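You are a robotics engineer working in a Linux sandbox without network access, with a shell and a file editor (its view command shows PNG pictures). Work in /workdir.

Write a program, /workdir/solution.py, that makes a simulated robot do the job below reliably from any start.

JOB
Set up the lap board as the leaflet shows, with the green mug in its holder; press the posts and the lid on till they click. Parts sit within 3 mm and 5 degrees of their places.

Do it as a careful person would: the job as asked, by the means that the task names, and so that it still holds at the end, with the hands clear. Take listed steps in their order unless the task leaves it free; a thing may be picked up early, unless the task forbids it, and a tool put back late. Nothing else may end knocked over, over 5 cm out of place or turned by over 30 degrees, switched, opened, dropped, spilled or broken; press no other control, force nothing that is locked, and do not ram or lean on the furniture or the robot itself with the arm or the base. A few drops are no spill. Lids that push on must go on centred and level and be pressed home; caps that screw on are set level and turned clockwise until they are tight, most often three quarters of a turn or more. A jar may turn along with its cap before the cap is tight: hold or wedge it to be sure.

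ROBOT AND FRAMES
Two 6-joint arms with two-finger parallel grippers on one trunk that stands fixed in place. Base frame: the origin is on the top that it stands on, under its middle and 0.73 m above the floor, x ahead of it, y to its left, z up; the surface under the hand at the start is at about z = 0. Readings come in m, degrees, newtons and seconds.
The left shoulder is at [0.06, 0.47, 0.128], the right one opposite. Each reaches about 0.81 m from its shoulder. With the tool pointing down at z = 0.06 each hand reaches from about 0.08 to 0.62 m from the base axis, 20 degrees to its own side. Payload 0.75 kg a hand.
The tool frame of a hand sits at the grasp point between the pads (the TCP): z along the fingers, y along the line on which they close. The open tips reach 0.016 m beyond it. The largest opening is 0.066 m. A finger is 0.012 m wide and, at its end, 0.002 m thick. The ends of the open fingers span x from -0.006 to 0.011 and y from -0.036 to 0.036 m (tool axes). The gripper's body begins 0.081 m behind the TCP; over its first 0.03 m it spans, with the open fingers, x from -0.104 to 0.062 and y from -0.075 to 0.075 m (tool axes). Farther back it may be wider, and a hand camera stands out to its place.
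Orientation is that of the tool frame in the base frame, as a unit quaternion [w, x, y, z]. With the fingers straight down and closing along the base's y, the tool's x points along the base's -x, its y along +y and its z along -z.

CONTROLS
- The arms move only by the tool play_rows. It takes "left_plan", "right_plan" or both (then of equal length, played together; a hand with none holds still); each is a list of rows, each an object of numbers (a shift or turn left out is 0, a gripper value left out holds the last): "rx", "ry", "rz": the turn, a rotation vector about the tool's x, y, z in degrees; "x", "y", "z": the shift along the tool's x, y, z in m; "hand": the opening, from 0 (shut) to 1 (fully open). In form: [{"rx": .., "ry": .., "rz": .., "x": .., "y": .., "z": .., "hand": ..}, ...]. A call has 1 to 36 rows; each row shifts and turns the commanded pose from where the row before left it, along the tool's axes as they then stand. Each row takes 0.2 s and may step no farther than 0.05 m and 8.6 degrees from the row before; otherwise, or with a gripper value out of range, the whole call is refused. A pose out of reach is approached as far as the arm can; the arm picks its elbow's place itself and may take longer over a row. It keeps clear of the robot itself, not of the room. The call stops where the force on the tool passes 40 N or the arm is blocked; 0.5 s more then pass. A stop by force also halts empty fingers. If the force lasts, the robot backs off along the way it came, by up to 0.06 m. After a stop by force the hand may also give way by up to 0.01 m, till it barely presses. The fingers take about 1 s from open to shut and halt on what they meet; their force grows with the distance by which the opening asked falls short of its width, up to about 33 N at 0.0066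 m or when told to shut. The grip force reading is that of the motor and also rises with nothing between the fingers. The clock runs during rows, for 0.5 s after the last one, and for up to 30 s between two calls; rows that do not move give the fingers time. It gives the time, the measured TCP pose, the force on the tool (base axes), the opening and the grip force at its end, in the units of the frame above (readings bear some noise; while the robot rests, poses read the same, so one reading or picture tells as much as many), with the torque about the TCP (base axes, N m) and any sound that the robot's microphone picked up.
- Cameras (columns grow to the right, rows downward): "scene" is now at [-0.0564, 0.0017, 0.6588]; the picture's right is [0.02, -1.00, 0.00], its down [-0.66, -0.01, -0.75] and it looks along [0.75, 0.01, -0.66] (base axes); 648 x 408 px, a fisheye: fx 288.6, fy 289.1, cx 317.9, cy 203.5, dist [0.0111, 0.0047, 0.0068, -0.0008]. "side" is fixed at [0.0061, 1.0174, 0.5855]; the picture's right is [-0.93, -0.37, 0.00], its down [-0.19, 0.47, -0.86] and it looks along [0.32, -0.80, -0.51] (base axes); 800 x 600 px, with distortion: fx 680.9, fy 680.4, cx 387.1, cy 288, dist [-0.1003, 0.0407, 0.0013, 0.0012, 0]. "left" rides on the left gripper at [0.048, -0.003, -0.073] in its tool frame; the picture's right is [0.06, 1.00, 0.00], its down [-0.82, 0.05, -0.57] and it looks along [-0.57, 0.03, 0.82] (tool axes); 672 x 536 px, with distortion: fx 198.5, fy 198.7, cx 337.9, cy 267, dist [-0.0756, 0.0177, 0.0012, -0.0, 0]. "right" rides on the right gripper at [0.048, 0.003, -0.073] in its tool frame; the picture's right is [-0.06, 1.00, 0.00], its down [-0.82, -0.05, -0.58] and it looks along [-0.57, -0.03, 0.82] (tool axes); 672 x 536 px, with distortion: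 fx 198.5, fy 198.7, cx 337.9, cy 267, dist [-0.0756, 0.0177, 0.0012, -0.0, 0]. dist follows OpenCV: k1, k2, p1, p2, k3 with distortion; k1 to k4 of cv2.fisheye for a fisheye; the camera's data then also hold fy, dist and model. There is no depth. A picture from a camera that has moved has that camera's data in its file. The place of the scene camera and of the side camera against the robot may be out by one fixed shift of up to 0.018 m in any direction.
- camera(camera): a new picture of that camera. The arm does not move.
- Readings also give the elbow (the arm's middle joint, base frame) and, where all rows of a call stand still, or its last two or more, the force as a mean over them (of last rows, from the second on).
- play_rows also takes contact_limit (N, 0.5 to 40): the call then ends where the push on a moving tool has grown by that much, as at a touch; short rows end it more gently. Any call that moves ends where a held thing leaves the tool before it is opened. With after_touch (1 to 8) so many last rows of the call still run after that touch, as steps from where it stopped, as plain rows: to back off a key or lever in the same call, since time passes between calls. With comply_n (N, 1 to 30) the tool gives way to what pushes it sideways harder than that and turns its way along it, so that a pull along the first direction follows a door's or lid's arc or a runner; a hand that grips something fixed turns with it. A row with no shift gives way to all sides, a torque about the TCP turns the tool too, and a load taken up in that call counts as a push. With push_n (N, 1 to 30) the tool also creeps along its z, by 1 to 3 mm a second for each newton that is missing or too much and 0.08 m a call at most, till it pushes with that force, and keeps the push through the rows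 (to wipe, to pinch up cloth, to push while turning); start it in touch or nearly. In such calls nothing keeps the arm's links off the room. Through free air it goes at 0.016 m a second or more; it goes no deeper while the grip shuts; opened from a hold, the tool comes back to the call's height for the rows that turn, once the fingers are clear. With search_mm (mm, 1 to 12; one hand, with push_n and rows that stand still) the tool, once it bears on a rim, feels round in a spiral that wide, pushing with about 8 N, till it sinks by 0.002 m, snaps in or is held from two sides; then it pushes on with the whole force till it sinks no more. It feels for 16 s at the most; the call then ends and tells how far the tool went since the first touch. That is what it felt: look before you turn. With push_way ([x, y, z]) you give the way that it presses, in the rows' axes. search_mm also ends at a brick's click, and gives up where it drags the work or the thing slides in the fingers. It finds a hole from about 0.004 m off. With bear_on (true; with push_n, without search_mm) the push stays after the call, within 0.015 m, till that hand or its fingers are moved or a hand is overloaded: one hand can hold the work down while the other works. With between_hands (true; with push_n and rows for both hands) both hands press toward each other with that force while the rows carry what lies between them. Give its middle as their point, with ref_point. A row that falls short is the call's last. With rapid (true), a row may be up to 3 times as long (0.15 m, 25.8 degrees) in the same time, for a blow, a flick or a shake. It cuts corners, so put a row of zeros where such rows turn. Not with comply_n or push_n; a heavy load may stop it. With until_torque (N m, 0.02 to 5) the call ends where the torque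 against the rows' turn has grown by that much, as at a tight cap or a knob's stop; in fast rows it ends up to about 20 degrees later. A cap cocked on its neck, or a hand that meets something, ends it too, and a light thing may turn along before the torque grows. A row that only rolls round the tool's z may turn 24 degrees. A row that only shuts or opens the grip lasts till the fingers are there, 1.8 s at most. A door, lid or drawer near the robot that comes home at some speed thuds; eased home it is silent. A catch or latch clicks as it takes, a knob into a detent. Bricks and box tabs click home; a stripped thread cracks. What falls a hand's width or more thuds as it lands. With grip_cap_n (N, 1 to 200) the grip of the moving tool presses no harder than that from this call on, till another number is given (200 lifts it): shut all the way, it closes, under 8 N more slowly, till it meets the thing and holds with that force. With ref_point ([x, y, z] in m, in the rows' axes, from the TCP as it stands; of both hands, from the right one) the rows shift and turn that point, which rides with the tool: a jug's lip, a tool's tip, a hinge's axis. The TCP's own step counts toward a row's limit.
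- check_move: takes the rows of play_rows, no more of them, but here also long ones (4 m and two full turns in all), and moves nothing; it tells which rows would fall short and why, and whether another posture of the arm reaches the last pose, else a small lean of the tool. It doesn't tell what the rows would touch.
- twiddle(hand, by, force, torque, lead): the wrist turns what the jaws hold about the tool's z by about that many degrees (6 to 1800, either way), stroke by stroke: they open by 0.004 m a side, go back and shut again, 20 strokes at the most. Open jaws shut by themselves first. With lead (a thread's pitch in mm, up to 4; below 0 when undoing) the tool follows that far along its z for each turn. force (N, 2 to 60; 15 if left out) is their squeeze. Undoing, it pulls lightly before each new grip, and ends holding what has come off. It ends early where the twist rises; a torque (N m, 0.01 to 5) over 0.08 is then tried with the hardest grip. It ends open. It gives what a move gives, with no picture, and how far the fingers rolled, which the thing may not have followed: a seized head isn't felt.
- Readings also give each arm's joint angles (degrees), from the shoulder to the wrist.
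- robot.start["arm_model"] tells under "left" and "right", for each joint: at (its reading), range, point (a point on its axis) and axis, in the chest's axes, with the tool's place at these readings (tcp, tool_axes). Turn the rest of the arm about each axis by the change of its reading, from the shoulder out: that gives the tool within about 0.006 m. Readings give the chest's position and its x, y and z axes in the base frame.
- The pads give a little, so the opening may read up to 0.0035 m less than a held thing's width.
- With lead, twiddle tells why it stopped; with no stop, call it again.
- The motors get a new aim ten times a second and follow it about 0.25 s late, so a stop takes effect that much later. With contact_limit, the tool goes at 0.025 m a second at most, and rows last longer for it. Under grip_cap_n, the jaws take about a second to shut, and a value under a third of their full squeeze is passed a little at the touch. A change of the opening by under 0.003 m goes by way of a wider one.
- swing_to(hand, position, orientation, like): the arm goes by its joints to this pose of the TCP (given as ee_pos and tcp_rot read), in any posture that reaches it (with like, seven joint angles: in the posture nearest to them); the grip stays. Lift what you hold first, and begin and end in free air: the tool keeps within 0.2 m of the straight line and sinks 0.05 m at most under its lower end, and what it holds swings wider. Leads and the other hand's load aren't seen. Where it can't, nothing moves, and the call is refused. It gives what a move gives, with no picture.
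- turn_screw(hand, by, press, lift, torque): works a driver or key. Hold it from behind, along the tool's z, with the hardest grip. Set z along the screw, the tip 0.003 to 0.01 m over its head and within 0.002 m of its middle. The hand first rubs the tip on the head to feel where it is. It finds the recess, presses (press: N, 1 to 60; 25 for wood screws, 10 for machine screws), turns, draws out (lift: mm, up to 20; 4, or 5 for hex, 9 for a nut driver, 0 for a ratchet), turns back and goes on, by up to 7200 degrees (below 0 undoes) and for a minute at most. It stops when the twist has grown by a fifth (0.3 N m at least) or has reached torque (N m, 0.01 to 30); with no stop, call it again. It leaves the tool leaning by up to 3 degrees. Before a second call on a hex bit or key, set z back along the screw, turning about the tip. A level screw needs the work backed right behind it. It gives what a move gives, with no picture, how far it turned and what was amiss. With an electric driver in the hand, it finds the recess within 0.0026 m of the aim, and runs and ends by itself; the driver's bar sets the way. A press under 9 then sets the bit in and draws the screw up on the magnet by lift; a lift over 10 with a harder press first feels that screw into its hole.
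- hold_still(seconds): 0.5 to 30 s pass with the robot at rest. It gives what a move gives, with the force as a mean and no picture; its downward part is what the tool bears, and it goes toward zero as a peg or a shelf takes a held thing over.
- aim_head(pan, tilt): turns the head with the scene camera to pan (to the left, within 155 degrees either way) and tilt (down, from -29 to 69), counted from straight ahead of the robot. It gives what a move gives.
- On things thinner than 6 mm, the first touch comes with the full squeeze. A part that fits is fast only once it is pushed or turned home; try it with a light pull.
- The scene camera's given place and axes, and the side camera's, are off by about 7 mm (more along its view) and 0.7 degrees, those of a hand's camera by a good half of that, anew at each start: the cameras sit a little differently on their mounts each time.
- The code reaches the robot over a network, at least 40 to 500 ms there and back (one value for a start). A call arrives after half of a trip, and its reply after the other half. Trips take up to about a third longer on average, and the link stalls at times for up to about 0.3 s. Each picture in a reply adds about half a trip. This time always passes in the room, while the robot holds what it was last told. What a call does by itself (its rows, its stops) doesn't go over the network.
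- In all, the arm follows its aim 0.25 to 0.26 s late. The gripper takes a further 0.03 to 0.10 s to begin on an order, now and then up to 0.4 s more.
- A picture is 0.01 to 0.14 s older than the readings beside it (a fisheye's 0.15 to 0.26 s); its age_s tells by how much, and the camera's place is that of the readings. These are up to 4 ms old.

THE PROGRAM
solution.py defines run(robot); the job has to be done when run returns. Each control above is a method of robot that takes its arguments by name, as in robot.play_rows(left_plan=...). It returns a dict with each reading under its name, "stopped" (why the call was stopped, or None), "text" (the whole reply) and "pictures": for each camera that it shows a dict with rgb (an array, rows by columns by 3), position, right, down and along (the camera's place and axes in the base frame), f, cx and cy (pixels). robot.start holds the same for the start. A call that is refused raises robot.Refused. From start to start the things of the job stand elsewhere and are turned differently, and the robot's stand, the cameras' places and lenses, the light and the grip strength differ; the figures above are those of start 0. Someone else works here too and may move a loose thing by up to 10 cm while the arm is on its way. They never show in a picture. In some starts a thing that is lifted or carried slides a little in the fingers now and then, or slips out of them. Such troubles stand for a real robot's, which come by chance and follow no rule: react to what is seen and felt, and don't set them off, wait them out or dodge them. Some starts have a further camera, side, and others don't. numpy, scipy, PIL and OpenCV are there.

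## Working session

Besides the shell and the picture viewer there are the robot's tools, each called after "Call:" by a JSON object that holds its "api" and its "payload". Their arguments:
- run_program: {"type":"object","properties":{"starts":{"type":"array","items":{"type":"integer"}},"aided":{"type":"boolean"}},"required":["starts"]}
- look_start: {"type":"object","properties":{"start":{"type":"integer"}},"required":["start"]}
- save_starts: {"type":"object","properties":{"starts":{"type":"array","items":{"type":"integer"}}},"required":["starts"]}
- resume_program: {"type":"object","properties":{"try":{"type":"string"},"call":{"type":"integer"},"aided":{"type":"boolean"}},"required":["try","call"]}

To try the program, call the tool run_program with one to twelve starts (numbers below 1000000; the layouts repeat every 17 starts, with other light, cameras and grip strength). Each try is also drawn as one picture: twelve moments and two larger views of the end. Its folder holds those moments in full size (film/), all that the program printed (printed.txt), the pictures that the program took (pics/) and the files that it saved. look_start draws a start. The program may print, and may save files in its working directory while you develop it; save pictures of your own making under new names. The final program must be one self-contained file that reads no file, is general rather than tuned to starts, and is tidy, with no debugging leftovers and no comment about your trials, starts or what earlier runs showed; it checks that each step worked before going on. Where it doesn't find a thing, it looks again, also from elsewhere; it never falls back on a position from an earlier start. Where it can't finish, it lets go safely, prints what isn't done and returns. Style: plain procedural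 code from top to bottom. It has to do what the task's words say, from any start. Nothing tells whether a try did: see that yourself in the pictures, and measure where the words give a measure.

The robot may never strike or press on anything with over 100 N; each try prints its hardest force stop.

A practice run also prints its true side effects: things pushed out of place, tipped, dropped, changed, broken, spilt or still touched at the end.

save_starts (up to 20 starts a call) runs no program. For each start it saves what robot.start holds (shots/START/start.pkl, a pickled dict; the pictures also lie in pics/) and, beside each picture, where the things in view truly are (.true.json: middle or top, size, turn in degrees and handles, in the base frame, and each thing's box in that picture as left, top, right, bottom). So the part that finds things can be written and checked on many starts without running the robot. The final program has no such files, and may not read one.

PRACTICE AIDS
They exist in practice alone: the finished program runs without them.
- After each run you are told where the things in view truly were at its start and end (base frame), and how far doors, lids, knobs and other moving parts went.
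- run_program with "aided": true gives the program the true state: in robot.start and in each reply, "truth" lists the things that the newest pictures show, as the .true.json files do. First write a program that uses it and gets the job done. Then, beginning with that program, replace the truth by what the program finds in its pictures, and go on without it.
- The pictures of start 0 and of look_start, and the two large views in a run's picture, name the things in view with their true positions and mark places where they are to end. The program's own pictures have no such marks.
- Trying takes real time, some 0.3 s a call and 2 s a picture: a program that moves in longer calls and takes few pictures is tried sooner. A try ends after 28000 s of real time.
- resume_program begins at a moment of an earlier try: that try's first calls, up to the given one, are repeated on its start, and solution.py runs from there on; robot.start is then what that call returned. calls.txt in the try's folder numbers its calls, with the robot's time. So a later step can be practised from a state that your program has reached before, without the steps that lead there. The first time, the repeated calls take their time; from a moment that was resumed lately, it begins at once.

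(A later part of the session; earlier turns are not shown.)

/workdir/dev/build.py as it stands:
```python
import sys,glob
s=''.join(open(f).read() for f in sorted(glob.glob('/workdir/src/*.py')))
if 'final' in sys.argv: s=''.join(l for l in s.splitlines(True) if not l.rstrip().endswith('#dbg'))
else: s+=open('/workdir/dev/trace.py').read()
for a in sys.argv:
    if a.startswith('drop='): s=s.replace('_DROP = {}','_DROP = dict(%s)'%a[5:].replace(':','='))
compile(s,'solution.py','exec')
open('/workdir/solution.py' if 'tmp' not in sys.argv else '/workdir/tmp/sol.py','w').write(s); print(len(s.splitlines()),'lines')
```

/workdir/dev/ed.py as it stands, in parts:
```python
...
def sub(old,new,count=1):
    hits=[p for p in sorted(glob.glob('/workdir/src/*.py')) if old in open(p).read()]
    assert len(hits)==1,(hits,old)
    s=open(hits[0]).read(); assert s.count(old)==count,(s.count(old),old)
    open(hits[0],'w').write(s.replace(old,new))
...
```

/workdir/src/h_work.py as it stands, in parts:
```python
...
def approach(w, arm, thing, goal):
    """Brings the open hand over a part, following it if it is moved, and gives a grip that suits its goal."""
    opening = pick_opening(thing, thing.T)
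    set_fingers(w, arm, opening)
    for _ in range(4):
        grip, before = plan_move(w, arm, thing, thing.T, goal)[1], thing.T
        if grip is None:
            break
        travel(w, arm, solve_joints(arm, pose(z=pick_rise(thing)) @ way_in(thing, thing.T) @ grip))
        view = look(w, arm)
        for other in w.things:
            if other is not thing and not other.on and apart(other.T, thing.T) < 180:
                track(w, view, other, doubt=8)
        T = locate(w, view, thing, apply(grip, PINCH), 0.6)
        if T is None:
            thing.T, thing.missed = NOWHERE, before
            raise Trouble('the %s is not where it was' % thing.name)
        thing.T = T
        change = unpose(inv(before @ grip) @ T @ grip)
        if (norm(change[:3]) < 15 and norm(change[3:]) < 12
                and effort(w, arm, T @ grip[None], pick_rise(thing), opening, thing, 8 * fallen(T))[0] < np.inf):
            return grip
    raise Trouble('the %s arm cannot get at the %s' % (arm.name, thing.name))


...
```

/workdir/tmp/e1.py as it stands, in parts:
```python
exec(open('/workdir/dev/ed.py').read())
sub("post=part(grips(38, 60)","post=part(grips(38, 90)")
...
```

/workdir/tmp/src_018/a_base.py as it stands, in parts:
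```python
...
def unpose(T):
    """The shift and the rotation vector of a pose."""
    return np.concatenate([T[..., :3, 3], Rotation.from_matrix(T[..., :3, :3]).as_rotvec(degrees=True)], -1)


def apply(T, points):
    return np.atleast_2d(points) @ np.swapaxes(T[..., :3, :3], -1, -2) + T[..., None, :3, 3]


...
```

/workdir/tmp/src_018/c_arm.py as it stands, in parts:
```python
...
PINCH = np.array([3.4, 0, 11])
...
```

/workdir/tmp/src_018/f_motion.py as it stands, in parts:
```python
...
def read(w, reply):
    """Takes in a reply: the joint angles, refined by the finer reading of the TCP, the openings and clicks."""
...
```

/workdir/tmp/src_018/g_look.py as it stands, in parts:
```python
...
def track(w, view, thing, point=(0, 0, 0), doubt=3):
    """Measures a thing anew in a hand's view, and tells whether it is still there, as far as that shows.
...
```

```bash
cd /workdir && grep -n -i "trouble\|get to its" runs/018_start133/log.txt | cut -c1-200; for n in $(grep -n -i "get to its" runs/018_start133/log.txt | cut -d: -f1 | head -4); do echo ---- $n; sed -n "$((n-22)),$((n+1))p" runs/018_start133/log.txt | cut -c1-190; done | head -70
```

```text
160:[66 124] TROUBLE place stopped in row 9 (right hand): the held thing left the tool; the commanded pose is now the measured one
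477:[219 336] TROUBLE pick the left hand does not get to its place
681:[314 462] TROUBLE pick the right hand does not get to its place
---- 477
[210 325]   fit pad share 1.00 n 16 moved [-0.9 -1.  -0.2 -0.   0.  -0.1] ERR [ 3.4 -1.8 -0.7] yaw 0.0 tilt 0.0/0 z [0.018, 0.029]
[210 325]   fit cup share 1.00 n 33 moved [ 0.3  2.1 -0.8  0.   0.   0.4] ERR [10.2  2.5 -0.8] yaw 0.0 tilt 0.0/0 z [0.0, 0.038]
[210 325]   fit straw share 0.95 n 59 moved [-1.3 -1.7  0.1  0.2 -0.2 -0.2] ERR [ 1.7 -3.8  0.1] yaw 0.0 tilt 0.2/0 z [0.005, 0.195]
[210 325]   fit lid share 1.00 n 62 moved [-2.5 -3.4 -0.2  0.   0.   1.3] ERR [ 2.2 -3.1 -0.7] yaw 0.0 tilt 0.0/0 z [0.0, 0.031]
[210 325]   fit spoon share 1.00 n 66 moved [-0.1  0.  -0.2  0.   0.   0. ] ERR [ 2.6 -2.6 -1.2] yaw -0.4 tilt 0.0/0 z [0.0, 0.025]
[210 325]   fit post share 0.99 n 24 moved [-0.5 -2.3 -0.1  0.  -0.  -0.3] ERR [ 4.  -1.6 -0.6] yaw 0.0 tilt 0.0/0 z [0.018, 0.097]
[210 325]   fit post share 1.00 n 26 moved [ 0.9 -2.2 -0.1 -0.   0.  -0.7] ERR [ 6.3 -2.8 -0.6] yaw 0.0 tilt 0.0/0 z [0.018, 0.097]
[210 325]   fit post share 0.99 n 22 moved [ 0.3 -1.6 -0.2  0.  -0.  -1. ] ERR [ 5.7 -1.3 -0.7] yaw 0.0 tilt 0.0/0 z [0.018, 0.097]
[210 325] PICK left ring
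[210 325] APPROACH left ring
[211 327]    fingers (30,) -> 29.6 0.1
[211 327]    plan left ring cost 11.5 tilt -25 [37. 21.  8.]
[212 329]     move l 9 at [260.9 482.3  55.4] miss [-1.4 -0.  -2.6] [-0.12  0.29  0.37  0.14 -0.41  0.08] F [0.  0.4 0.8] open 29.6
[214 330] LOOK left v214
[214 330]   fit cup share 0.00 n 0 moved [0. 0. 0. 0. 0. 0.] ERR [9.9 0.4 0. ] yaw 0.0 tilt 0.0/0 z [0.0, 0.038]
[214 330]   fit ring share 0.95 n 159 moved [ 1.8 -1.8  3.1 -0.  -0.   0.1] ERR [10.2  0.3  3.1] yaw -0.0 tilt 0.0/0 z [0.0, 0.016]
[215 332]     move l 4 at [263.8 480.6  25.7] miss [-0.3  0.1 -2.3] [-0.12  0.52  0.02  0.15 -0.24  0.18] F [-0.3  0.6  1. ] open 29.6
[216 333]     move l 2 at [263.9 479.5  26.9] miss [-0.1 -1.1 -0.8] [-0.12  0.06  0.12 -0.18 -0.23 -0.05] F [-0.2  0.4 -1.1] open 29.6
[216 333]    settle 1 miss [-0.1 -1.1 -1.1] [-0.1 -0.   0. ] bias [-0.39  0.36 -0.13 -0.18 -0.15  0.17]
[217 334]     move l 3 at [263.7 479.6   9.9] miss [-0.4 -1.   1.9] [-0.14 -0.21 -0.13 -0.12  0.53 -0.15] F [ 0.2 -0.4 15.7] open 29.5
[219 336] LOOK left v219
[219 336]   fit ring share 0.91 n 220 moved [ 0.1  0.2  3.   0.1 -0.1 -0.1] ERR [10.2  0.5  2.9] yaw -0.1 tilt 0.2/0 z [0.0, 0.016]
[219 336] TROUBLE pick the left hand does not get to its place
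[219 336] CLEAR_HAND left
---- 681
[305 451]   fit pad share 0.00 n 0 moved [ 0. -0.  0.  0.  0.  0.] ERR [ 4.1 -2.  -0.5] yaw 0.0 tilt 0.0/0 z [0.018, 0.029]
[305 451]   fit cup share 1.00 n 33 moved [ 0.3  2.1 -0.8  0.  -0.   0.2] ERR [10.2  2.5 -0.8] yaw 0.0 tilt 0.0/0 z [0.0, 0.038]
[305 451]   fit straw share 0.92 n 59 moved [-1.1 -1.6  0.1  0.2 -0.2 -0.1] ERR [ 1.9 -3.8  0.1] yaw 0.0 tilt 0.3/0 z [0.005, 0.195]
[305 451]   fit lid share 1.00 n 62 moved [-2.5 -3.4 -0.2  0.   0.   1.3] ERR [ 2.2 -3.1 -0.7] yaw 0.0 tilt 0.0/0 z [0.0, 0.031]
[305 451]   fit spoon share 1.00 n 66 moved [-0.1  0.  -0.2  0.   0.  -0. ] ERR [ 2.6 -2.6 -1.2] yaw -0.4 tilt 0.0/0 z [0.0, 0.025]
[305 451]   fit post share 0.99 n 15 moved [ 0.3 -1.3 -0.   0.  -0.  -0.2] ERR [ 4.6 -1.9 -0.5] yaw 0.0 tilt 0.0/0 z [0.018, 0.097]
[305 451]   fit post share 0.00 n 0 moved [-0.  0.  0.  0.  0. -0.] ERR [ 5.1 -1.9 -0.5] yaw 0.0 tilt 0.0/0 z [0.018, 0.097]
[305 451]   fit post share 0.99 n 14 moved [ 1.  -0.4 -0.1  0.   0.  -1. ] ERR [ 6.2 -1.3 -0.6] yaw 0.0 tilt 0.0/0 z [0.018, 0.097]
[305 451] PICK right lid
[305 451] APPROACH right lid
[306 453]    fingers (46,) -> 46.0 0.0
[306 453]    plan right lid cost 7.4 tilt 0 [ 0.  0. 19.]
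[307 456]     move r 9 at [ 223.5 -359.1   68.9] miss [ 0.8 -3.5 -0.1] [-0.88 -0.26  0.23 -0.06  0.05 -0.85] F [ 0.3 -0.4  1.4] open 46.0
[309 457] LOOK right v309
[309 457]   fit spoon share 0.94 n 72 moved [ 4.   4.  -0.3 -0.  -0.   0.6] ERR [ 6.7  1.7 -1.3] yaw 0.2 tilt 0.0/0 z [0.0, 0.025]
[309 457]   fit lid share 1.00 n 130 moved [-1.  -1.4  2.8 -0.  -0.1  0. ] ERR [ 3.8 -1.   2.3] yaw 0.0 tilt 0.1/0 z [0.0, 0.031]
[310 458]     move r 4 at [ 221.3 -357.8   41.4] miss [-0.4 -0.8 -1.6] [-0.04  0.24  0.19 -0.09 -0.24  0.1 ] F [ 0.4 -1.1  0.9] open 46.0
[311 460]     move r 2 at [ 222.1 -356.5   43.9] miss [0.4 0.7 1.1] [ 0.19 -0.24 -0.06 -0.12  0.02 -0.04] F [ 0.1 -0.5 -2.5] open 46.0
[311 460]    settle 1 miss [0.3 0.6 0.9] [ 0.1 -0.3  0.3] bias [-0.18  0.24 -0.15 -0.06  0.05 -0.14]
[312 461]     move r 4 at [ 220.8 -357.1   18.6] miss [-1.  -0.  -0.4] [ 0.15  0.22 -0.08 -0.    0.26  0.38] F [-1.1 -1.7 11.3] open 46.0
[314 462] LOOK right v314
[314 462]   fit lid share 1.00 n 108 moved [-0.   0.1  3.1  0.  -0.1  0.2] ERR [ 3.7 -0.9  2.6] yaw 0.0 tilt 0.1/0 z [0.0, 0.031]
[314 462] TROUBLE pick the right hand does not get to its place
[314 462] CLEAR_HAND left
```

```bash
cd /workdir && python - <<'E'
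exec(open('dev/ed.py').read())
sub("""        thing.T = T
        change = unpose(inv(before @ grip) @ T @ grip)
""","""        thing.T = T
        track(w, view, thing, apply(grip, PINCH))
        change = unpose(inv(before @ grip) @ T @ grip)
""")
E
python dev/build.py && awk 'length>120' src/*.py; sed -n 24,52p src/h_work.py; cat dev/ed.py
```

```text
1579 lines

def approach(w, arm, thing, goal):
    """Brings the open hand over a part, following it if it is moved, and gives a grip that suits its goal."""
    opening = pick_opening(thing, thing.T)
    set_fingers(w, arm, opening)
    for _ in range(4):
        grip, before = plan_move(w, arm, thing, thing.T, goal)[1], thing.T
        if grip is None:
            break
        travel(w, arm, solve_joints(arm, pose(z=pick_rise(thing)) @ way_in(thing, thing.T) @ grip))
        view = look(w, arm)
        for other in w.things:
            if other is not thing and not other.on and apart(other.T, thing.T) < 180:
                track(w, view, other, doubt=8)
        T = locate(w, view, thing, apply(grip, PINCH), 0.6)
        if T is None:
            thing.T, thing.missed = NOWHERE, before
            raise Trouble('the %s is not where it was' % thing.name)
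        thing.T = T
        track(w, view, thing, apply(grip, PINCH))
        change = unpose(inv(before @ grip) @ T @ grip)
        if (norm(change[:3]) < 15 and norm(change[3:]) < 12
                and effort(w, arm, T @ grip[None], pick_rise(thing), opening, thing, 8 * fallen(T))[0] < np.inf):
            return grip
    raise Trouble('the %s arm cannot get at the %s' % (arm.name, thing.name))


def is_fast(w, arm):
    """Tells whether the hand holds a post that has caught on a stud, so that the board follows a light pull."""
import glob
def sub(old,new,count=1):
    hits=[p for p in sorted(glob.glob('/workdir/src/*.py')) if old in open(p).read()]
    assert len(hits)==1,(hits,old)
    s=open(hits[0]).read(); assert s.count(old)==count,(s.count(old),old)
    open(hits[0],'w').write(s.replace(old,new))
def func(name,new):
    import re
    for p in sorted(glob.glob('/workdir/src/*.py')):
        s=open(p).read(); m=re.search(r'^def %s\(.*?(?=^\S|\Z)'%name+'',s,re.S|re.M) if 0 else re.search(r'^def %s\(.*\n(?:(?:[ \t].*)?\n)*'%name,s,re.M)
        if m:
            open(p,'w').write(s[:m.start()]+(new.strip('\n')+('\n\n\n' if name!='run' else '\n') if new else '')+s[m.end():]); return
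    raise KeyError(name)
```

Call:
{"api": "run_program", "payload": {"starts": [123,133,134,135,136,137,138,139,140,141,142,143], "aided": true}}

```text
start 123: the program ran to its end; ended at 409 s after 258 calls; force stops 0; side effects: none; picture: runs/019_start123/film.png
truly, at the start (base frame, m): lap board middle [0.196, -0.028, 0.014], turned 86.0 degrees; holder ring middle [0.445, 0.415, 0.008], turned 88.0 degrees; grip pad middle [0.431, -0.454, 0.006], turned 106.0 degrees; trial mug middle [0.503, -0.326, 0.063], turned 141.0 degrees; long straw middle [0.329, -0.374, 0.1], turned -67.0 degrees; scoop bowl middle [0.338, 0.247, 0.023], turned -69.0 degrees; pill cup middle [0.169, 0.239, 0.019], turned -113.0 degrees; thick-handled spoon middle [0.322, -0.268, 0.013], turned 0.0 degrees; holder post middle [0.279, 0.405, 0.04], turned 74.0 degrees; holder post middle [0.474, 0.272, 0.04], turned -143.0 degrees; holder post middle [0.158, 0.383, 0.04], turned 45.0 degrees; mug lid middle [0.142, -0.301, 0.016], turned -75.0 degrees; straw block middle [0.329, -0.374, 0.023], turned -67.0 degrees; leaflet middle [0.541, -0.025, 0.133], turned -89.0 degrees; cutlery grip middle [0.35, -0.826, 0.054], turned -99.0 degrees
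truly, at the end (base frame, m): lap board middle [0.196, -0.027, 0.014], turned 86.0 degrees; holder ring middle [0.114, 0.08, 0.026], turned -32.0 degrees; grip pad middle [0.191, 0.071, 0.024], turned 178.0 degrees; trial mug middle [0.503, -0.326, 0.063], turned 141.0 degrees; long straw middle [0.329, -0.374, 0.1], turned -67.0 degrees; scoop bowl middle [0.338, 0.247, 0.023], turned -69.0 degrees; pill cup middle [0.169, 0.239, 0.019], turned -113.0 degrees; thick-handled spoon middle [0.322, -0.268, 0.013], turned 0.0 degrees; holder post middle [0.215, 0.02, 0.058], turned 31.0 degrees; holder post middle [0.133, 0.075, 0.058], turned -135.0 degrees; holder post middle [0.221, 0.119, 0.058], turned -49.0 degrees; mug lid middle [0.142, -0.301, 0.016], turned -75.0 degrees; straw block middle [0.329, -0.374, 0.023], turned -67.0 degrees
Trouble: stopped in row 25 (left hand): the held thing left the tool; the commanded pose is now the measured one
Trouble: the left arm cannot get at the ring
Trouble: the left arm cannot get at the ring
Trouble: the left arm cannot get at the ring
Trouble: the left arm cannot get at the ring
Trouble: the left arm cannot get at the ring
Trouble: the left arm cannot get at the ring
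Trouble: the left arm cannot get at the ring
Trouble: the left arm cannot get at the ring
Trouble: the left arm cannot get at the ring
Trouble: the left arm cannot get at the ring
Not done: ring, mug, lid, straw, cup, bowl, spoon

start 133: the program ran to its end; ended at 665 s after 460 calls; force stops 0; side effects: none; picture: runs/019_start133/film.png
truly, at the start (base frame, m): lap board middle [0.34, -0.025, 0.014], turned -87.0 degrees; holder ring middle [0.25, 0.442, 0.008], turned 68.0 degrees; grip pad middle [0.272, -0.465, 0.006], turned 163.0 degrees; trial mug middle [0.051, -0.173, 0.063], turned -60.0 degrees; long straw middle [0.376, -0.458, 0.1], turned -114.0 degrees; scoop bowl middle [0.317, 0.261, 0.023], turned -93.0 degrees; pill cup middle [0.389, 0.429, 0.019], turned -39.0 degrees; thick-handled spoon middle [0.306, -0.253, 0.013], turned 0.0 degrees; holder post middle [0.427, 0.351, 0.04], turned -55.0 degrees; holder post middle [0.195, 0.233, 0.04], turned -53.0 degrees; holder post middle [0.499, 0.2, 0.04], turned -28.0 degrees; mug lid middle [0.218, -0.356, 0.016], turned -108.0 degrees; leaflet middle [0.61, -0.075, 0.133], turned -89.0 degrees
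truly, at the end (base frame, m): lap board middle [0.34, -0.025, 0.014], turned -87.0 degrees; holder ring middle [0.352, -0.132, 0.084], turned 154.0 degrees; grip pad middle [0.357, -0.122, 0.024], turned 176.0 degrees; trial mug middle [0.358, -0.123, 0.092], turned -118.0 degrees; long straw middle [0.358, -0.123, 0.128], turned -65.0 degrees; scoop bowl middle [0.368, 0.076, 0.041], turned -63.0 degrees; pill cup middle [0.409, -0.02, 0.037], turned -96.0 degrees; thick-handled spoon middle [0.265, 0.031, 0.031], turned -86.0 degrees; holder post middle [0.326, -0.075, 0.058], turned -92.0 degrees; holder post middle [0.414, -0.119, 0.058], turned -151.0 degrees; holder post middle [0.332, -0.173, 0.058], turned -65.0 degrees; mug lid middle [0.358, -0.123, 0.163], turned -91.0 degrees; straw block middle [0.376, -0.458, 0.023], turned -114.0 degrees
The lap board is set up.

start 134: the program ran to its end; ended at 789 s after 459 calls; force stops 0; side effects: none; picture: runs/019_start134/film.png
truly, at the start (base frame, m): lap board middle [0.352, -0.015, 0.014], turned -91.0 degrees; holder ring middle [0.235, 0.431, 0.008], turned -103.0 degrees; grip pad middle [0.236, -0.511, 0.006], turned 162.0 degrees; trial mug middle [0.426, -0.319, 0.063], turned 22.0 degrees; long straw middle [0.362, -0.437, 0.1], turned -69.0 degrees; scoop bowl middle [0.292, 0.263, 0.023], turned -89.0 degrees; pill cup middle [0.503, 0.241, 0.019], turned -19.0 degrees; thick-handled spoon middle [0.104, -0.261, 0.013], turned 144.0 degrees; holder post middle [0.382, 0.348, 0.04], turned 21.0 degrees; holder post middle [0.622, 0.23, 0.04], turned -166.0 degrees; holder post middle [0.194, 0.036, 0.04], turned -148.0 degrees; mug lid middle [0.253, -0.301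, 0.016], turned -92.0 degrees; leaflet middle [0.602, -0.031, 0.133], turned -93.0 degrees; straw block middle [0.362, -0.437, 0.023], turned -69.0 degrees
truly, at the end (base frame, m): lap board middle [0.351, -0.014, 0.014], turned -91.0 degrees; holder ring middle [0.357, -0.102, 0.084], turned 30.0 degrees; grip pad middle [0.362, -0.111, 0.024], turned -159.0 degrees; trial mug middle [0.361, -0.112, 0.092], turned 50.0 degrees; long straw middle [0.36, -0.113, 0.128], turned -30.0 degrees; scoop bowl middle [0.386, 0.085, 0.041], turned -141.0 degrees; pill cup middle [0.421, -0.012, 0.037], turned -29.0 degrees; thick-handled spoon middle [0.279, 0.047, 0.031], turned -90.0 degrees; holder post middle [0.419, -0.112, 0.058], turned 80.0 degrees; holder post middle [0.334, -0.062, 0.058], turned -116.0 degrees; holder post middle [0.333, -0.161, 0.058], turned -119.0 degrees; mug lid middle [0.361, -0.112, 0.163], turned -83.0 degrees; straw block middle [0.362, -0.437, 0.023], turned -69.0 degrees
The lap board is set up.

start 135: the program ran to its end; ended at 703 s after 487 calls; force stops 0; side effects: none; picture: runs/019_start135/film.png
truly, at the start (base frame, m): lap board middle [0.301, -0.028, 0.014], turned -91.0 degrees; holder ring middle [0.275, 0.452, 0.008], turned 106.0 degrees; grip pad middle [0.244, -0.437, 0.006], turned 63.0 degrees; trial mug middle [0.448, -0.36, 0.063], turned -13.0 degrees; long straw middle [0.336, -0.453, 0.1], turned -103.0 degrees; scoop bowl middle [0.323, 0.263, 0.023], turned -87.0 degrees; pill cup middle [0.433, 0.305, 0.019], turned -173.0 degrees; thick-handled spoon middle [0.314, -0.249, 0.013], turned 1.0 degrees; holder post middle [0.141, 0.087, 0.04], turned -117.0 degrees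; holder post middle [0.224, 0.331, 0.04], turned 174.0 degrees; holder post middle [0.209, 0.28, 0.04], turned -18.0 degrees; mug lid middle [0.186, -0.33, 0.016], turned -88.0 degrees; leaflet middle [0.577, -0.017, 0.133], turned -96.0 degrees; straw block middle [0.336, -0.453, 0.023], turned -103.0 degrees
truly, at the end (base frame, m): lap board middle [0.301, -0.027, 0.014], turned -91.0 degrees; holder ring middle [0.307, -0.117, 0.084], turned 29.0 degrees; grip pad middle [0.312, -0.126, 0.024], turned -11.0 degrees; trial mug middle [0.311, -0.126, 0.092], turned 15.0 degrees; long straw middle [0.311, -0.125, 0.128], turned -58.0 degrees; scoop bowl middle [0.337, 0.072, 0.041], turned -150.0 degrees; pill cup middle [0.371, -0.027, 0.037], turned 106.0 degrees; thick-handled spoon middle [0.229, 0.033, 0.031], turned -91.0 degrees; holder post middle [0.283, -0.174, 0.058], turned -138.0 degrees; holder post middle [0.284, -0.076, 0.058], turned 153.0 degrees; holder post middle [0.369, -0.126, 0.058], turned -129.0 degrees; mug lid middle [0.311, -0.126, 0.163], turned -80.0 degrees; straw block middle [0.336, -0.453, 0.023], turned -103.0 degrees
Trouble: the pad does not go into its place
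Trouble: there is no place to set the pad down
Trouble: there is no place to set the pad down
The lap board is set up.

start 136: the program ran to its end; ended at 743 s after 482 calls; force stops 0; side effects: none; picture: runs/019_start136/film.png
truly, at the start (base frame, m): lap board middle [0.297, 0.054, 0.014], turned -179.0 degrees; holder ring middle [0.47, 0.519, 0.008], turned 31.0 degrees; grip pad middle [0.502, -0.334, 0.006], turned -47.0 degrees; trial mug middle [0.403, -0.169, 0.063], turned 132.0 degrees; long straw middle [0.344, -0.337, 0.1], turned -92.0 degrees; scoop bowl middle [0.277, 0.293, 0.023], turned -2.0 degrees; pill cup middle [0.498, 0.39, 0.019], turned -41.0 degrees; thick-handled spoon middle [0.227, -0.207, 0.013], turned 178.0 degrees; holder post middle [0.193, 0.39, 0.04], turned 113.0 degrees; holder post middle [0.202, 0.21, 0.04], turned 85.0 degrees; holder post middle [0.389, 0.313, 0.04], turned 128.0 degrees; mug lid middle [0.158, -0.304, 0.016], turned -70.0 degrees; leaflet middle [0.604, 0.074, 0.133], turned -90.0 degrees; straw block middle [0.344, -0.337, 0.023], turned -92.0 degrees
truly, at the end (base frame, m): lap board middle [0.297, 0.054, 0.014], turned -179.0 degrees; holder ring middle [0.208, 0.046, 0.084], turned -59.0 degrees; grip pad middle [0.198, 0.04, 0.024], turned 4.0 degrees; trial mug middle [0.2, 0.04, 0.092], turned -165.0 degrees; long straw middle [0.201, 0.039, 0.128], turned -45.0 degrees; scoop bowl middle [0.396, 0.022, 0.041], turned 50.0 degrees; pill cup middle [0.299, -0.015, 0.037], turned -90.0 degrees; thick-handled spoon middle [0.354, 0.128, 0.031], turned -179.0 degrees; holder post middle [0.149, 0.068, 0.058], turned 94.0 degrees; holder post middle [0.248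, 0.07, 0.058], turned 66.0 degrees; holder post middle [0.2, -0.017, 0.058], turned 39.0 degrees; mug lid middle [0.2, 0.04, 0.163], turned 12.0 degrees; straw block middle [0.342, -0.336, 0.023], turned -92.0 degrees; cutlery grip middle [0.35, -0.726, 0.054], turned -99.0 degrees
Trouble: the spoon is not where it was
The lap board is set up.

start 137: the program ran to its end; ended at 617 s after 450 calls; force stops 0; side effects: none; picture: runs/019_start137/film.png
truly, at the start (base frame, m): lap board middle [0.289, -0.006, 0.014], turned -85.0 degrees; holder ring middle [0.341, 0.441, 0.008], turned 51.0 degrees; grip pad middle [0.293, -0.282, 0.006], turned -92.0 degrees; trial mug middle [0.416, -0.438, 0.063], turned -29.0 degrees; long straw middle [0.287, -0.466, 0.1], turned -108.0 degrees; scoop bowl middle [0.34, 0.262, 0.023], turned -93.0 degrees; pill cup middle [0.508, 0.265, 0.019], turned 146.0 degrees; thick-handled spoon middle [0.525, -0.285, 0.013], turned -170.0 degrees; holder post middle [0.185, 0.32, 0.04], turned 89.0 degrees; holder post middle [0.088, 0.242, 0.04], turned -92.0 degrees; holder post middle [0.128, 0.363, 0.04], turned -15.0 degrees; mug lid middle [0.055, -0.277, 0.016], turned 1.0 degrees; leaflet middle [0.559, -0.021, 0.133], turned -88.0 degrees; straw block middle [0.288, -0.465, 0.023], turned -112.0 degrees
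truly, at the end (base frame, m): lap board middle [0.288, -0.006, 0.014], turned -85.0 degrees; holder ring middle [0.303, -0.094, 0.084], turned 35.0 degrees; grip pad middle [0.309, -0.101, 0.024], turned -77.0 degrees; trial mug middle [0.309, -0.103, 0.092], turned 15.0 degrees; long straw middle [0.309, -0.102, 0.128], turned -48.0 degrees; scoop bowl middle [0.314, 0.096, 0.041], turned -79.0 degrees; pill cup middle [0.357, 0.004, 0.037], turned -159.0 degrees; thick-handled spoon middle [0.211, 0.049, 0.031], turned -85.0 degrees; holder post middle [0.366, -0.097, 0.058], turned -155.0 degrees; holder post middle [0.285, -0.154, 0.058], turned -177.0 degrees; holder post middle [0.276, -0.056, 0.058], turned -150.0 degrees; mug lid middle [0.309, -0.103, 0.163], turned -34.0 degrees; straw block middle [0.287, -0.466, 0.023], turned -112.0 degrees
The lap board is set up.

start 138: the program ran to its end; ended at 741 s after 478 calls; force stops 0; side effects: none; picture: runs/019_start138/film.png
truly, at the start (base frame, m): lap board middle [0.242, 0.023, 0.014], turned -179.0 degrees; holder ring middle [0.45, 0.428, 0.008], turned 148.0 degrees; grip pad middle [0.431, -0.478, 0.006], turned -167.0 degrees; trial mug middle [0.185, -0.314, 0.063], turned 86.0 degrees; long straw middle [0.419, -0.339, 0.1], turned -118.0 degrees; scoop bowl middle [0.326, 0.26, 0.023], turned -92.0 degrees; pill cup middle [0.134, 0.354, 0.019], turned -80.0 degrees; thick-handled spoon middle [0.228, -0.183, 0.013], turned 0.0 degrees; holder post middle [0.414, 0.199, 0.04], turned 76.0 degrees; holder post middle [0.152, 0.164, 0.04], turned -8.0 degrees; holder post middle [0.56, 0.304, 0.04], turned -129.0 degrees; mug lid middle [0.304, -0.287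, 0.016], turned -106.0 degrees; leaflet middle [0.547, 0.057, 0.133], turned -90.0 degrees; straw block middle [0.419, -0.339, 0.023], turned -118.0 degrees
truly, at the end (base frame, m): lap board middle [0.242, 0.023, 0.014], turned -179.0 degrees; holder ring middle [0.134, 0.014, 0.084], turned 61.0 degrees; grip pad middle [0.145, 0.009, 0.024], turned -79.0 degrees; trial mug middle [0.143, 0.01, 0.092], turned 79.0 degrees; long straw middle [0.143, 0.009, 0.128], turned -54.0 degrees; scoop bowl middle [0.343, -0.01, 0.041], turned -50.0 degrees; pill cup middle [0.244, -0.048, 0.037], turned -8.0 degrees; thick-handled spoon middle [0.303, 0.096, 0.031], turned -179.0 degrees; holder post middle [0.193, 0.038, 0.058], turned -12.0 degrees; holder post middle [0.146, -0.048, 0.058], turned -6.0 degrees; holder post middle [0.095, 0.036, 0.058], turned 124.0 degrees; mug lid middle [0.143, 0.01, 0.163], turned -64.0 degrees; straw block middle [0.417, -0.34, 0.023], turned -118.0 degrees
The lap board is set up.

start 139: the program ran to its end; ended at 640 s after 437 calls; force stops 0; side effects: none; picture: runs/019_start139/film.png
truly, at the start (base frame, m): lap board middle [0.324, 0.078, 0.014], turned -89.0 degrees; holder ring middle [0.082, 0.263, 0.008], turned 109.0 degrees; grip pad middle [0.146, -0.08, 0.006], turned 172.0 degrees; trial mug middle [0.393, -0.366, 0.063], turned -106.0 degrees; long straw middle [0.231, -0.228, 0.1], turned -53.0 degrees; scoop bowl middle [0.364, 0.369, 0.023], turned -4.0 degrees; pill cup middle [0.313, 0.539, 0.019], turned -144.0 degrees; thick-handled spoon middle [0.354, -0.146, 0.013], turned 3.0 degrees; holder post middle [0.227, 0.343, 0.04], turned 122.0 degrees; holder post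 middle [0.573, 0.358, 0.04], turned 43.0 degrees; holder post middle [0.231, 0.393, 0.04], turned -81.0 degrees; mug lid middle [0.101, -0.321, 0.016], turned 50.0 degrees; leaflet middle [0.569, -0.033, 0.133], turned -92.0 degrees; straw block middle [0.231, -0.228, 0.023], turned -53.0 degrees
truly, at the end (base frame, m): lap board middle [0.324, 0.078, 0.014], turned -89.0 degrees; holder ring middle [0.333, -0.03, 0.084], turned 151.0 degrees; grip pad middle [0.338, -0.019, 0.024], turned 152.0 degrees; trial mug middle [0.338, -0.021, 0.092], turned -24.0 degrees; long straw middle [0.338, -0.021, 0.128], turned -48.0 degrees; scoop bowl middle [0.357, 0.178, 0.041], turned -5.0 degrees; pill cup middle [0.393, 0.08, 0.037], turned -133.0 degrees; thick-handled spoon middle [0.251, 0.136, 0.031], turned -89.0 degrees; holder post middle [0.395, -0.019, 0.058], turned 173.0 degrees; holder post middle [0.31, -0.07, 0.058], turned -26.0 degrees; holder post middle [0.308, 0.029, 0.058], turned -119.0 degrees; mug lid middle [0.338, -0.021, 0.163], turned 130.0 degrees; cutlery grip middle [0.35, -0.726, 0.054], turned -99.0 degrees; straw block middle [0.23, -0.228, 0.023], turned -53.0 degrees
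The lap board is set up.

start 140: the program ran to its end; ended at 1120 s after 625 calls; force stops 0; side effects: none; picture: runs/019_start140/film.png
truly, at the start (base frame, m): lap board middle [0.196, -0.028, 0.014], turned 86.0 degrees; holder ring middle [0.445, 0.415, 0.008], turned 88.0 degrees; grip pad middle [0.431, -0.454, 0.006], turned 106.0 degrees; trial mug middle [0.503, -0.326, 0.063], turned 141.0 degrees; long straw middle [0.329, -0.374, 0.1], turned -67.0 degrees; scoop bowl middle [0.338, 0.247, 0.023], turned -69.0 degrees; pill cup middle [0.169, 0.239, 0.019], turned -113.0 degrees; thick-handled spoon middle [0.322, -0.268, 0.013], turned 0.0 degrees; holder post middle [0.279, 0.405, 0.04], turned 74.0 degrees; holder post middle [0.474, 0.272, 0.04], turned -143.0 degrees; holder post middle [0.158, 0.383, 0.04], turned 45.0 degrees; mug lid middle [0.142, -0.301, 0.016], turned -75.0 degrees; straw block middle [0.329, -0.374, 0.023], turned -67.0 degrees; leaflet middle [0.541, -0.025, 0.133], turned -89.0 degrees; cutlery grip middle [0.35, -0.826, 0.054], turned -99.0 degrees
truly, at the end (base frame, m): lap board middle [0.196, -0.028, 0.014], turned 86.0 degrees; holder ring middle [0.195, 0.079, 0.084], turned -34.0 degrees; grip pad middle [0.19, 0.071, 0.024], turned 82.0 degrees; trial mug middle [0.189, 0.071, 0.092], turned 156.0 degrees; long straw middle [0.189, 0.07, 0.128], turned -4.0 degrees; scoop bowl middle [0.155, -0.126, 0.041], turned -172.0 degrees; pill cup middle [0.126, -0.025, 0.037], turned -167.0 degrees; thick-handled spoon middle [0.264, -0.093, 0.031], turned 87.0 degrees; holder post middle [0.215, 0.02, 0.058], turned 31.0 degrees; holder post middle [0.133, 0.075, 0.058], turned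 -135.0 degrees; holder post middle [0.221, 0.118, 0.058], turned -48.0 degrees; mug lid middle [0.189, 0.071, 0.163], turned -19.0 degrees; straw block middle [0.331, -0.374, 0.023], turned -67.0 degrees
Trouble: the board is not where it was
Trouble: the board is not where it was
Trouble: the board is not where it was
Trouble: the board is not where it was
The lap board is set up.

start 141: the program ran to its end; ended at 813 s after 485 calls; force stops 0; side effects: none; picture: runs/019_start141/film.png
truly, at the start (base frame, m): lap board middle [0.258, 0.083, 0.014], turned 90.0 degrees; holder ring middle [0.333, 0.545, 0.008], turned 7.0 degrees; grip pad middle [0.263, -0.423, 0.006], turned -155.0 degrees; trial mug middle [0.129, -0.265, 0.063], turned -132.0 degrees; long straw middle [0.365, -0.292, 0.1], turned -100.0 degrees; scoop bowl middle [0.394, 0.357, 0.023], turned -88.0 degrees; pill cup middle [0.202, 0.406, 0.019], turned -76.0 degrees; thick-handled spoon middle [0.261, -0.135, 0.013], turned 1.0 degrees; holder post middle [0.447, 0.199, 0.04], turned 47.0 degrees; holder post middle [0.429, 0.133, 0.04], turned -67.0 degrees; holder post middle [0.462, 0.489, 0.04], turned 56.0 degrees; mug lid middle [0.261, -0.241, 0.016], turned -102.0 degrees; leaflet middle [0.587, 0.128, 0.133], turned -91.0 degrees; straw block middle [0.365, -0.292, 0.023], turned -100.0 degrees
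truly, at the end (base frame, m): lap board middle [0.258, 0.083, 0.014], turned 90.0 degrees; holder ring middle [0.251, 0.192, 0.084], turned -30.0 degrees; grip pad middle [0.246, 0.181, 0.024], turned 165.0 degrees; trial mug middle [0.246, 0.182, 0.092], turned -123.0 degrees; long straw middle [0.247, 0.182, 0.128], turned 9.0 degrees; scoop bowl middle [0.222, -0.016, 0.041], turned 170.0 degrees; pill cup middle [0.188, 0.081, 0.037], turned -126.0 degrees; thick-handled spoon middle [0.329, 0.023, 0.031], turned 90.0 degrees; holder post middle [0.189, 0.182, 0.058], turned 76.0 degrees; holder post middle [0.275, 0.231, 0.058], turned -107.0 degrees; holder post middle [0.274, 0.132, 0.058], turned -15.0 degrees; mug lid middle [0.246, 0.182, 0.163], turned 7.0 degrees; straw block middle [0.364, -0.293, 0.023], turned -100.0 degrees; cutlery grip middle [0.35, -0.726, 0.054], turned -99.0 degrees
The lap board is set up.

start 142: the program ran to its end; ended at 773 s after 460 calls; force stops 0; side effects: none; picture: runs/019_start142/film.png
truly, at the start (base frame, m): lap board middle [0.341, 0.006, 0.014], turned -96.0 degrees; holder ring middle [0.115, 0.319, 0.008], turned 115.0 degrees; grip pad middle [0.337, -0.487, 0.006], turned -7.0 degrees; trial mug middle [0.404, -0.381, 0.063], turned 61.0 degrees; long straw middle [0.249, -0.436, 0.1], turned -93.0 degrees; scoop bowl middle [0.365, 0.301, 0.023], turned -120.0 degrees; pill cup middle [0.555, 0.267, 0.019], turned -39.0 degrees; thick-handled spoon middle [0.307, -0.229, 0.013], turned -3.0 degrees; holder post middle [0.361, 0.456, 0.04], turned 127.0 degrees; holder post middle [0.077, 0.045, 0.04], turned 21.0 degrees; holder post middle [0.51, 0.331, 0.04], turned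 73.0 degrees; mug lid middle [0.276, -0.345, 0.016], turned -6.0 degrees; leaflet middle [0.596, -0.037, 0.133], turned -88.0 degrees; straw block middle [0.249, -0.436, 0.023], turned -93.0 degrees
truly, at the end (base frame, m): lap board middle [0.341, 0.006, 0.014], turned -96.0 degrees; holder ring middle [0.352, -0.093, 0.084], turned -96.0 degrees; grip pad middle [0.343, -0.091, 0.024], turned 39.0 degrees; trial mug middle [0.342, -0.092, 0.092], turned 83.0 degrees; long straw middle [0.342, -0.092, 0.128], turned -51.0 degrees; scoop bowl middle [0.386, 0.102, 0.041], turned 172.0 degrees; pill cup middle [0.411, 0.001, 0.037], turned -96.0 degrees; thick-handled spoon middle [0.276, 0.073, 0.031], turned -96.0 degrees; holder post middle [0.319, -0.04, 0.058], turned 71.0 degrees; holder post middle [0.399, -0.099, 0.058], turned -45.0 degrees; holder post middle [0.308, -0.138, 0.058], turned 27.0 degrees; mug lid middle [0.342, -0.092, 0.163], turned 4.0 degrees; straw block middle [0.249, -0.436, 0.023], turned -93.0 degrees
The lap board is set up.

start 143: the program ran to its end; ended at 681 s after 459 calls; force stops 0; side effects: none; picture: runs/019_start143/film.png
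truly, at the start (base frame, m): lap board middle [0.337, -0.03, 0.014], turned -89.0 degrees; holder ring middle [0.408, 0.459, 0.008], turned -126.0 degrees; grip pad middle [0.36, -0.354, 0.006], turned -10.0 degrees; trial mug middle [0.213, -0.449, 0.063], turned -52.0 degrees; long straw middle [0.215, -0.327, 0.1], turned -101.0 degrees; scoop bowl middle [0.369, 0.268, 0.023], turned 86.0 degrees; pill cup middle [0.469, 0.264, 0.019], turned 81.0 degrees; thick-handled spoon middle [0.311, -0.252, 0.013], turned -4.0 degrees; holder post middle [0.175, 0.343, 0.04], turned 100.0 degrees; holder post middle [0.194, 0.228, 0.04], turned 64.0 degrees; holder post middle [0.139, 0.018, 0.04], turned 1.0 degrees; mug lid middle [0.555, -0.402, 0.016], turned 54.0 degrees; straw block middle [0.215, -0.327, 0.023], turned -101.0 degrees; leaflet middle [0.576, -0.007, 0.133], turned -89.0 degrees; cutlery grip middle [0.35, -0.826, 0.054], turned -99.0 degrees
truly, at the end (base frame, m): lap board middle [0.336, -0.028, 0.014], turned -89.0 degrees; holder ring middle [0.344, -0.116, 0.084], turned 31.0 degrees; grip pad middle [0.349, -0.126, 0.024], turned 61.0 degrees; trial mug middle [0.349, -0.125, 0.092], turned -53.0 degrees; long straw middle [0.348, -0.124, 0.128], turned -88.0 degrees; scoop bowl middle [0.369, 0.073, 0.041], turned 27.0 degrees; pill cup middle [0.407, -0.025, 0.037], turned 22.0 degrees; thick-handled spoon middle [0.262, 0.029, 0.031], turned -89.0 degrees; holder post middle [0.32, -0.077, 0.058], turned 79.0 degrees; holder post middle [0.407, -0.125, 0.058], turned -25.0 degrees; holder post middle [0.322, -0.176, 0.058], turned 20.0 degrees; mug lid middle [0.349, -0.125, 0.163], turned 93.0 degrees; straw block middle [0.214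, -0.327, 0.023], turned -101.0 degrees
Trouble: the pad is not between the fingers
Trouble: stopped in row 8 (left hand): the held thing left the tool; the commanded pose is now the measured one
The lap board is set up.
```

```bash
cd /workdir && export OMP_NUM_THREADS=1 OPENBLAS_NUM_THREADS=1; python dev/an.py 019 2>&1 | cut -c1-220
```

```text
019_start123 pad 1.3 mug 506.0 straw 466.6 bowl 414.6 cup 267.4 spoon 185.8 lid 375.4 posts(3) 0.4 F (8, '72', 'pad')
       pick ring x11 IS_FAST@61 IS_FAST@101 IS_FAST@135 IS_FAST@165 IS_FAST@198 thud@202 [stopped in row 25 (left hand): the held thing left the tool;]@202 RELAY@210 [the left arm cannot get at the ring]@211 RELAY@215 [t
019_start133 pad 0.5 mug 0.9 straw 0.9 bowl 1.3 cup 1.0 spoon 0.5 lid 0.9 posts(3) 0.4 F (10, '112', 'post')
       seat cup x2 IS_FAST@61 IS_FAST@98 IS_FAST@134 IS_FAST@165 IS_FAST@199 IS_FAST@241 IS_FAST@282 IS_FAST@316 IS_FAST@352 IS_FAST@400 IS_FAST@432
019_start134 pad 0.8 mug 1.0 straw 2.3 bowl 1.4 cup 0.4 spoon 0.6 lid 1.0 posts(3) 0.4 F (8, '366', 'cup')
       plan mug x2 IS_FAST@63 IS_FAST@96 IS_FAST@134 IS_FAST@170 IS_FAST@202 IS_FAST@243 IS_FAST@285 IS_FAST@316 IS_FAST@356 IS_FAST@400 IS_FAST@432
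019_start135 pad 0.7 mug 1.2 straw 1.0 bowl 0.5 cup 1.0 spoon 1.1 lid 1.2 posts(3) 0.4 F (10, '323', 'lid')
       pick pad x2, plan pad x3 IS_FAST@63 [the pad does not go into its place]@66 IS_FAST@68 [there is no place to set the pad down]@69 IS_FAST@70 [there is no place to set the pad down]@71 LET_GO@71 IS_FAST@89 IS_FAST@
019_start136 pad 1.1 mug 1.0 straw 2.3 bowl 1.8 cup 1.4 spoon 1.8 lid 1.0 posts(3) 0.3 F (8, '276', 'lid')
       pick spoon x3, plan spoon x3, seat spoon x2 IS_FAST@64 IS_FAST@102 IS_FAST@134 IS_FAST@167 IS_FAST@200 IS_FAST@232 IS_FAST@266 IS_FAST@302 IS_FAST@337 IS_FAST@376 RELAY@399 [the spoon is not where it was]@403 RELA
019_start137 pad 1.4 mug 0.6 straw 0.4 bowl 0.9 cup 1.6 spoon 1.7 lid 0.6 posts(3) 0.3 F (9, '281', 'lid')
        IS_FAST@62 IS_FAST@95 IS_FAST@128 IS_FAST@158 IS_FAST@191 IS_FAST@227 IS_FAST@269 IS_FAST@303 IS_FAST@342 IS_FAST@383 IS_FAST@421
019_start138 pad 0.5 mug 2.0 straw 1.6 bowl 0.1 cup 2.1 spoon 2.3 lid 2.0 posts(3) 0.4 F (10, '438', 'spoon')
       plan pad x2, pick spoon x2, plan spoon x2, seat spoon x2 IS_FAST@64 IS_FAST@102 IS_FAST@135 IS_FAST@164 IS_FAST@197 IS_FAST@232 IS_FAST@270 IS_FAST@307 IS_FAST@345 IS_FAST@379 RELAY@403 IS_FAST@413 IS_FAST@450
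019_start139 pad 1.0 mug 1.1 straw 1.1 bowl 0.5 cup 1.4 spoon 0.5 lid 1.1 posts(3) 0.3 F (9, '277', 'lid')
        IS_FAST@62 IS_FAST@95 IS_FAST@126 IS_FAST@159 IS_FAST@189 IS_FAST@225 IS_FAST@268 IS_FAST@302 IS_FAST@339 IS_FAST@377 IS_FAST@411
019_start140 pad 0.2 mug 0.8 straw 1.2 bowl 1.0 cup 0.5 spoon 1.0 lid 0.8 posts(3) 0.5 F (11, '265', 'post')
       pick pad x5, plan pad x5, seat pad x5 IS_FAST@63 [the board is not where it was]@69 IS_FAST@71 IS_FAST@98 [the board is not where it was]@104 IS_FAST@106 IS_FAST@133 [the board is not where it was]@145 IS_FAST@147
019_start141 pad 0.5 mug 0.5 straw 1.0 bowl 0.5 cup 0.8 spoon 0.5 lid 0.5 posts(3) 0.4 F (12, '179', 'post')
       pick mug x2, plan mug x2, seat mug x2 IS_FAST@60 IS_FAST@104 IS_FAST@135 IS_FAST@167 IS_FAST@197 RELAY@218 IS_FAST@230 IS_FAST@259 IS_FAST@306 IS_FAST@345 IS_FAST@388 IS_FAST@420 IS_FAST@454
019_start142 pad 1.7 mug 0.4 straw 0.4 bowl 1.0 cup 0.6 spoon 1.0 lid 0.4 posts(3) 0.4 F (8, '249', 'mug')
       plan lid x2 IS_FAST@63 IS_FAST@95 IS_FAST@126 IS_FAST@158 IS_FAST@192 IS_FAST@234 IS_FAST@275 IS_FAST@307 IS_FAST@351 IS_FAST@389 IS_FAST@432
019_start143 pad 0.7 mug 1.2 straw 2.6 bowl 0.6 cup 1.1 spoon 1.8 lid 1.2 posts(3) 0.3 F (9, '454', 'spoon')
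       pick pad x2, plan pad x2, pick ring x2, plan ring x2 [the pad is not between the fingers]@59 IS_FAST@74 IS_FAST@105 IS_FAST@135 IS_FAST@165 IS_FAST@194 [stopped in row 8 (left hand): the held thing left the tool; 
```

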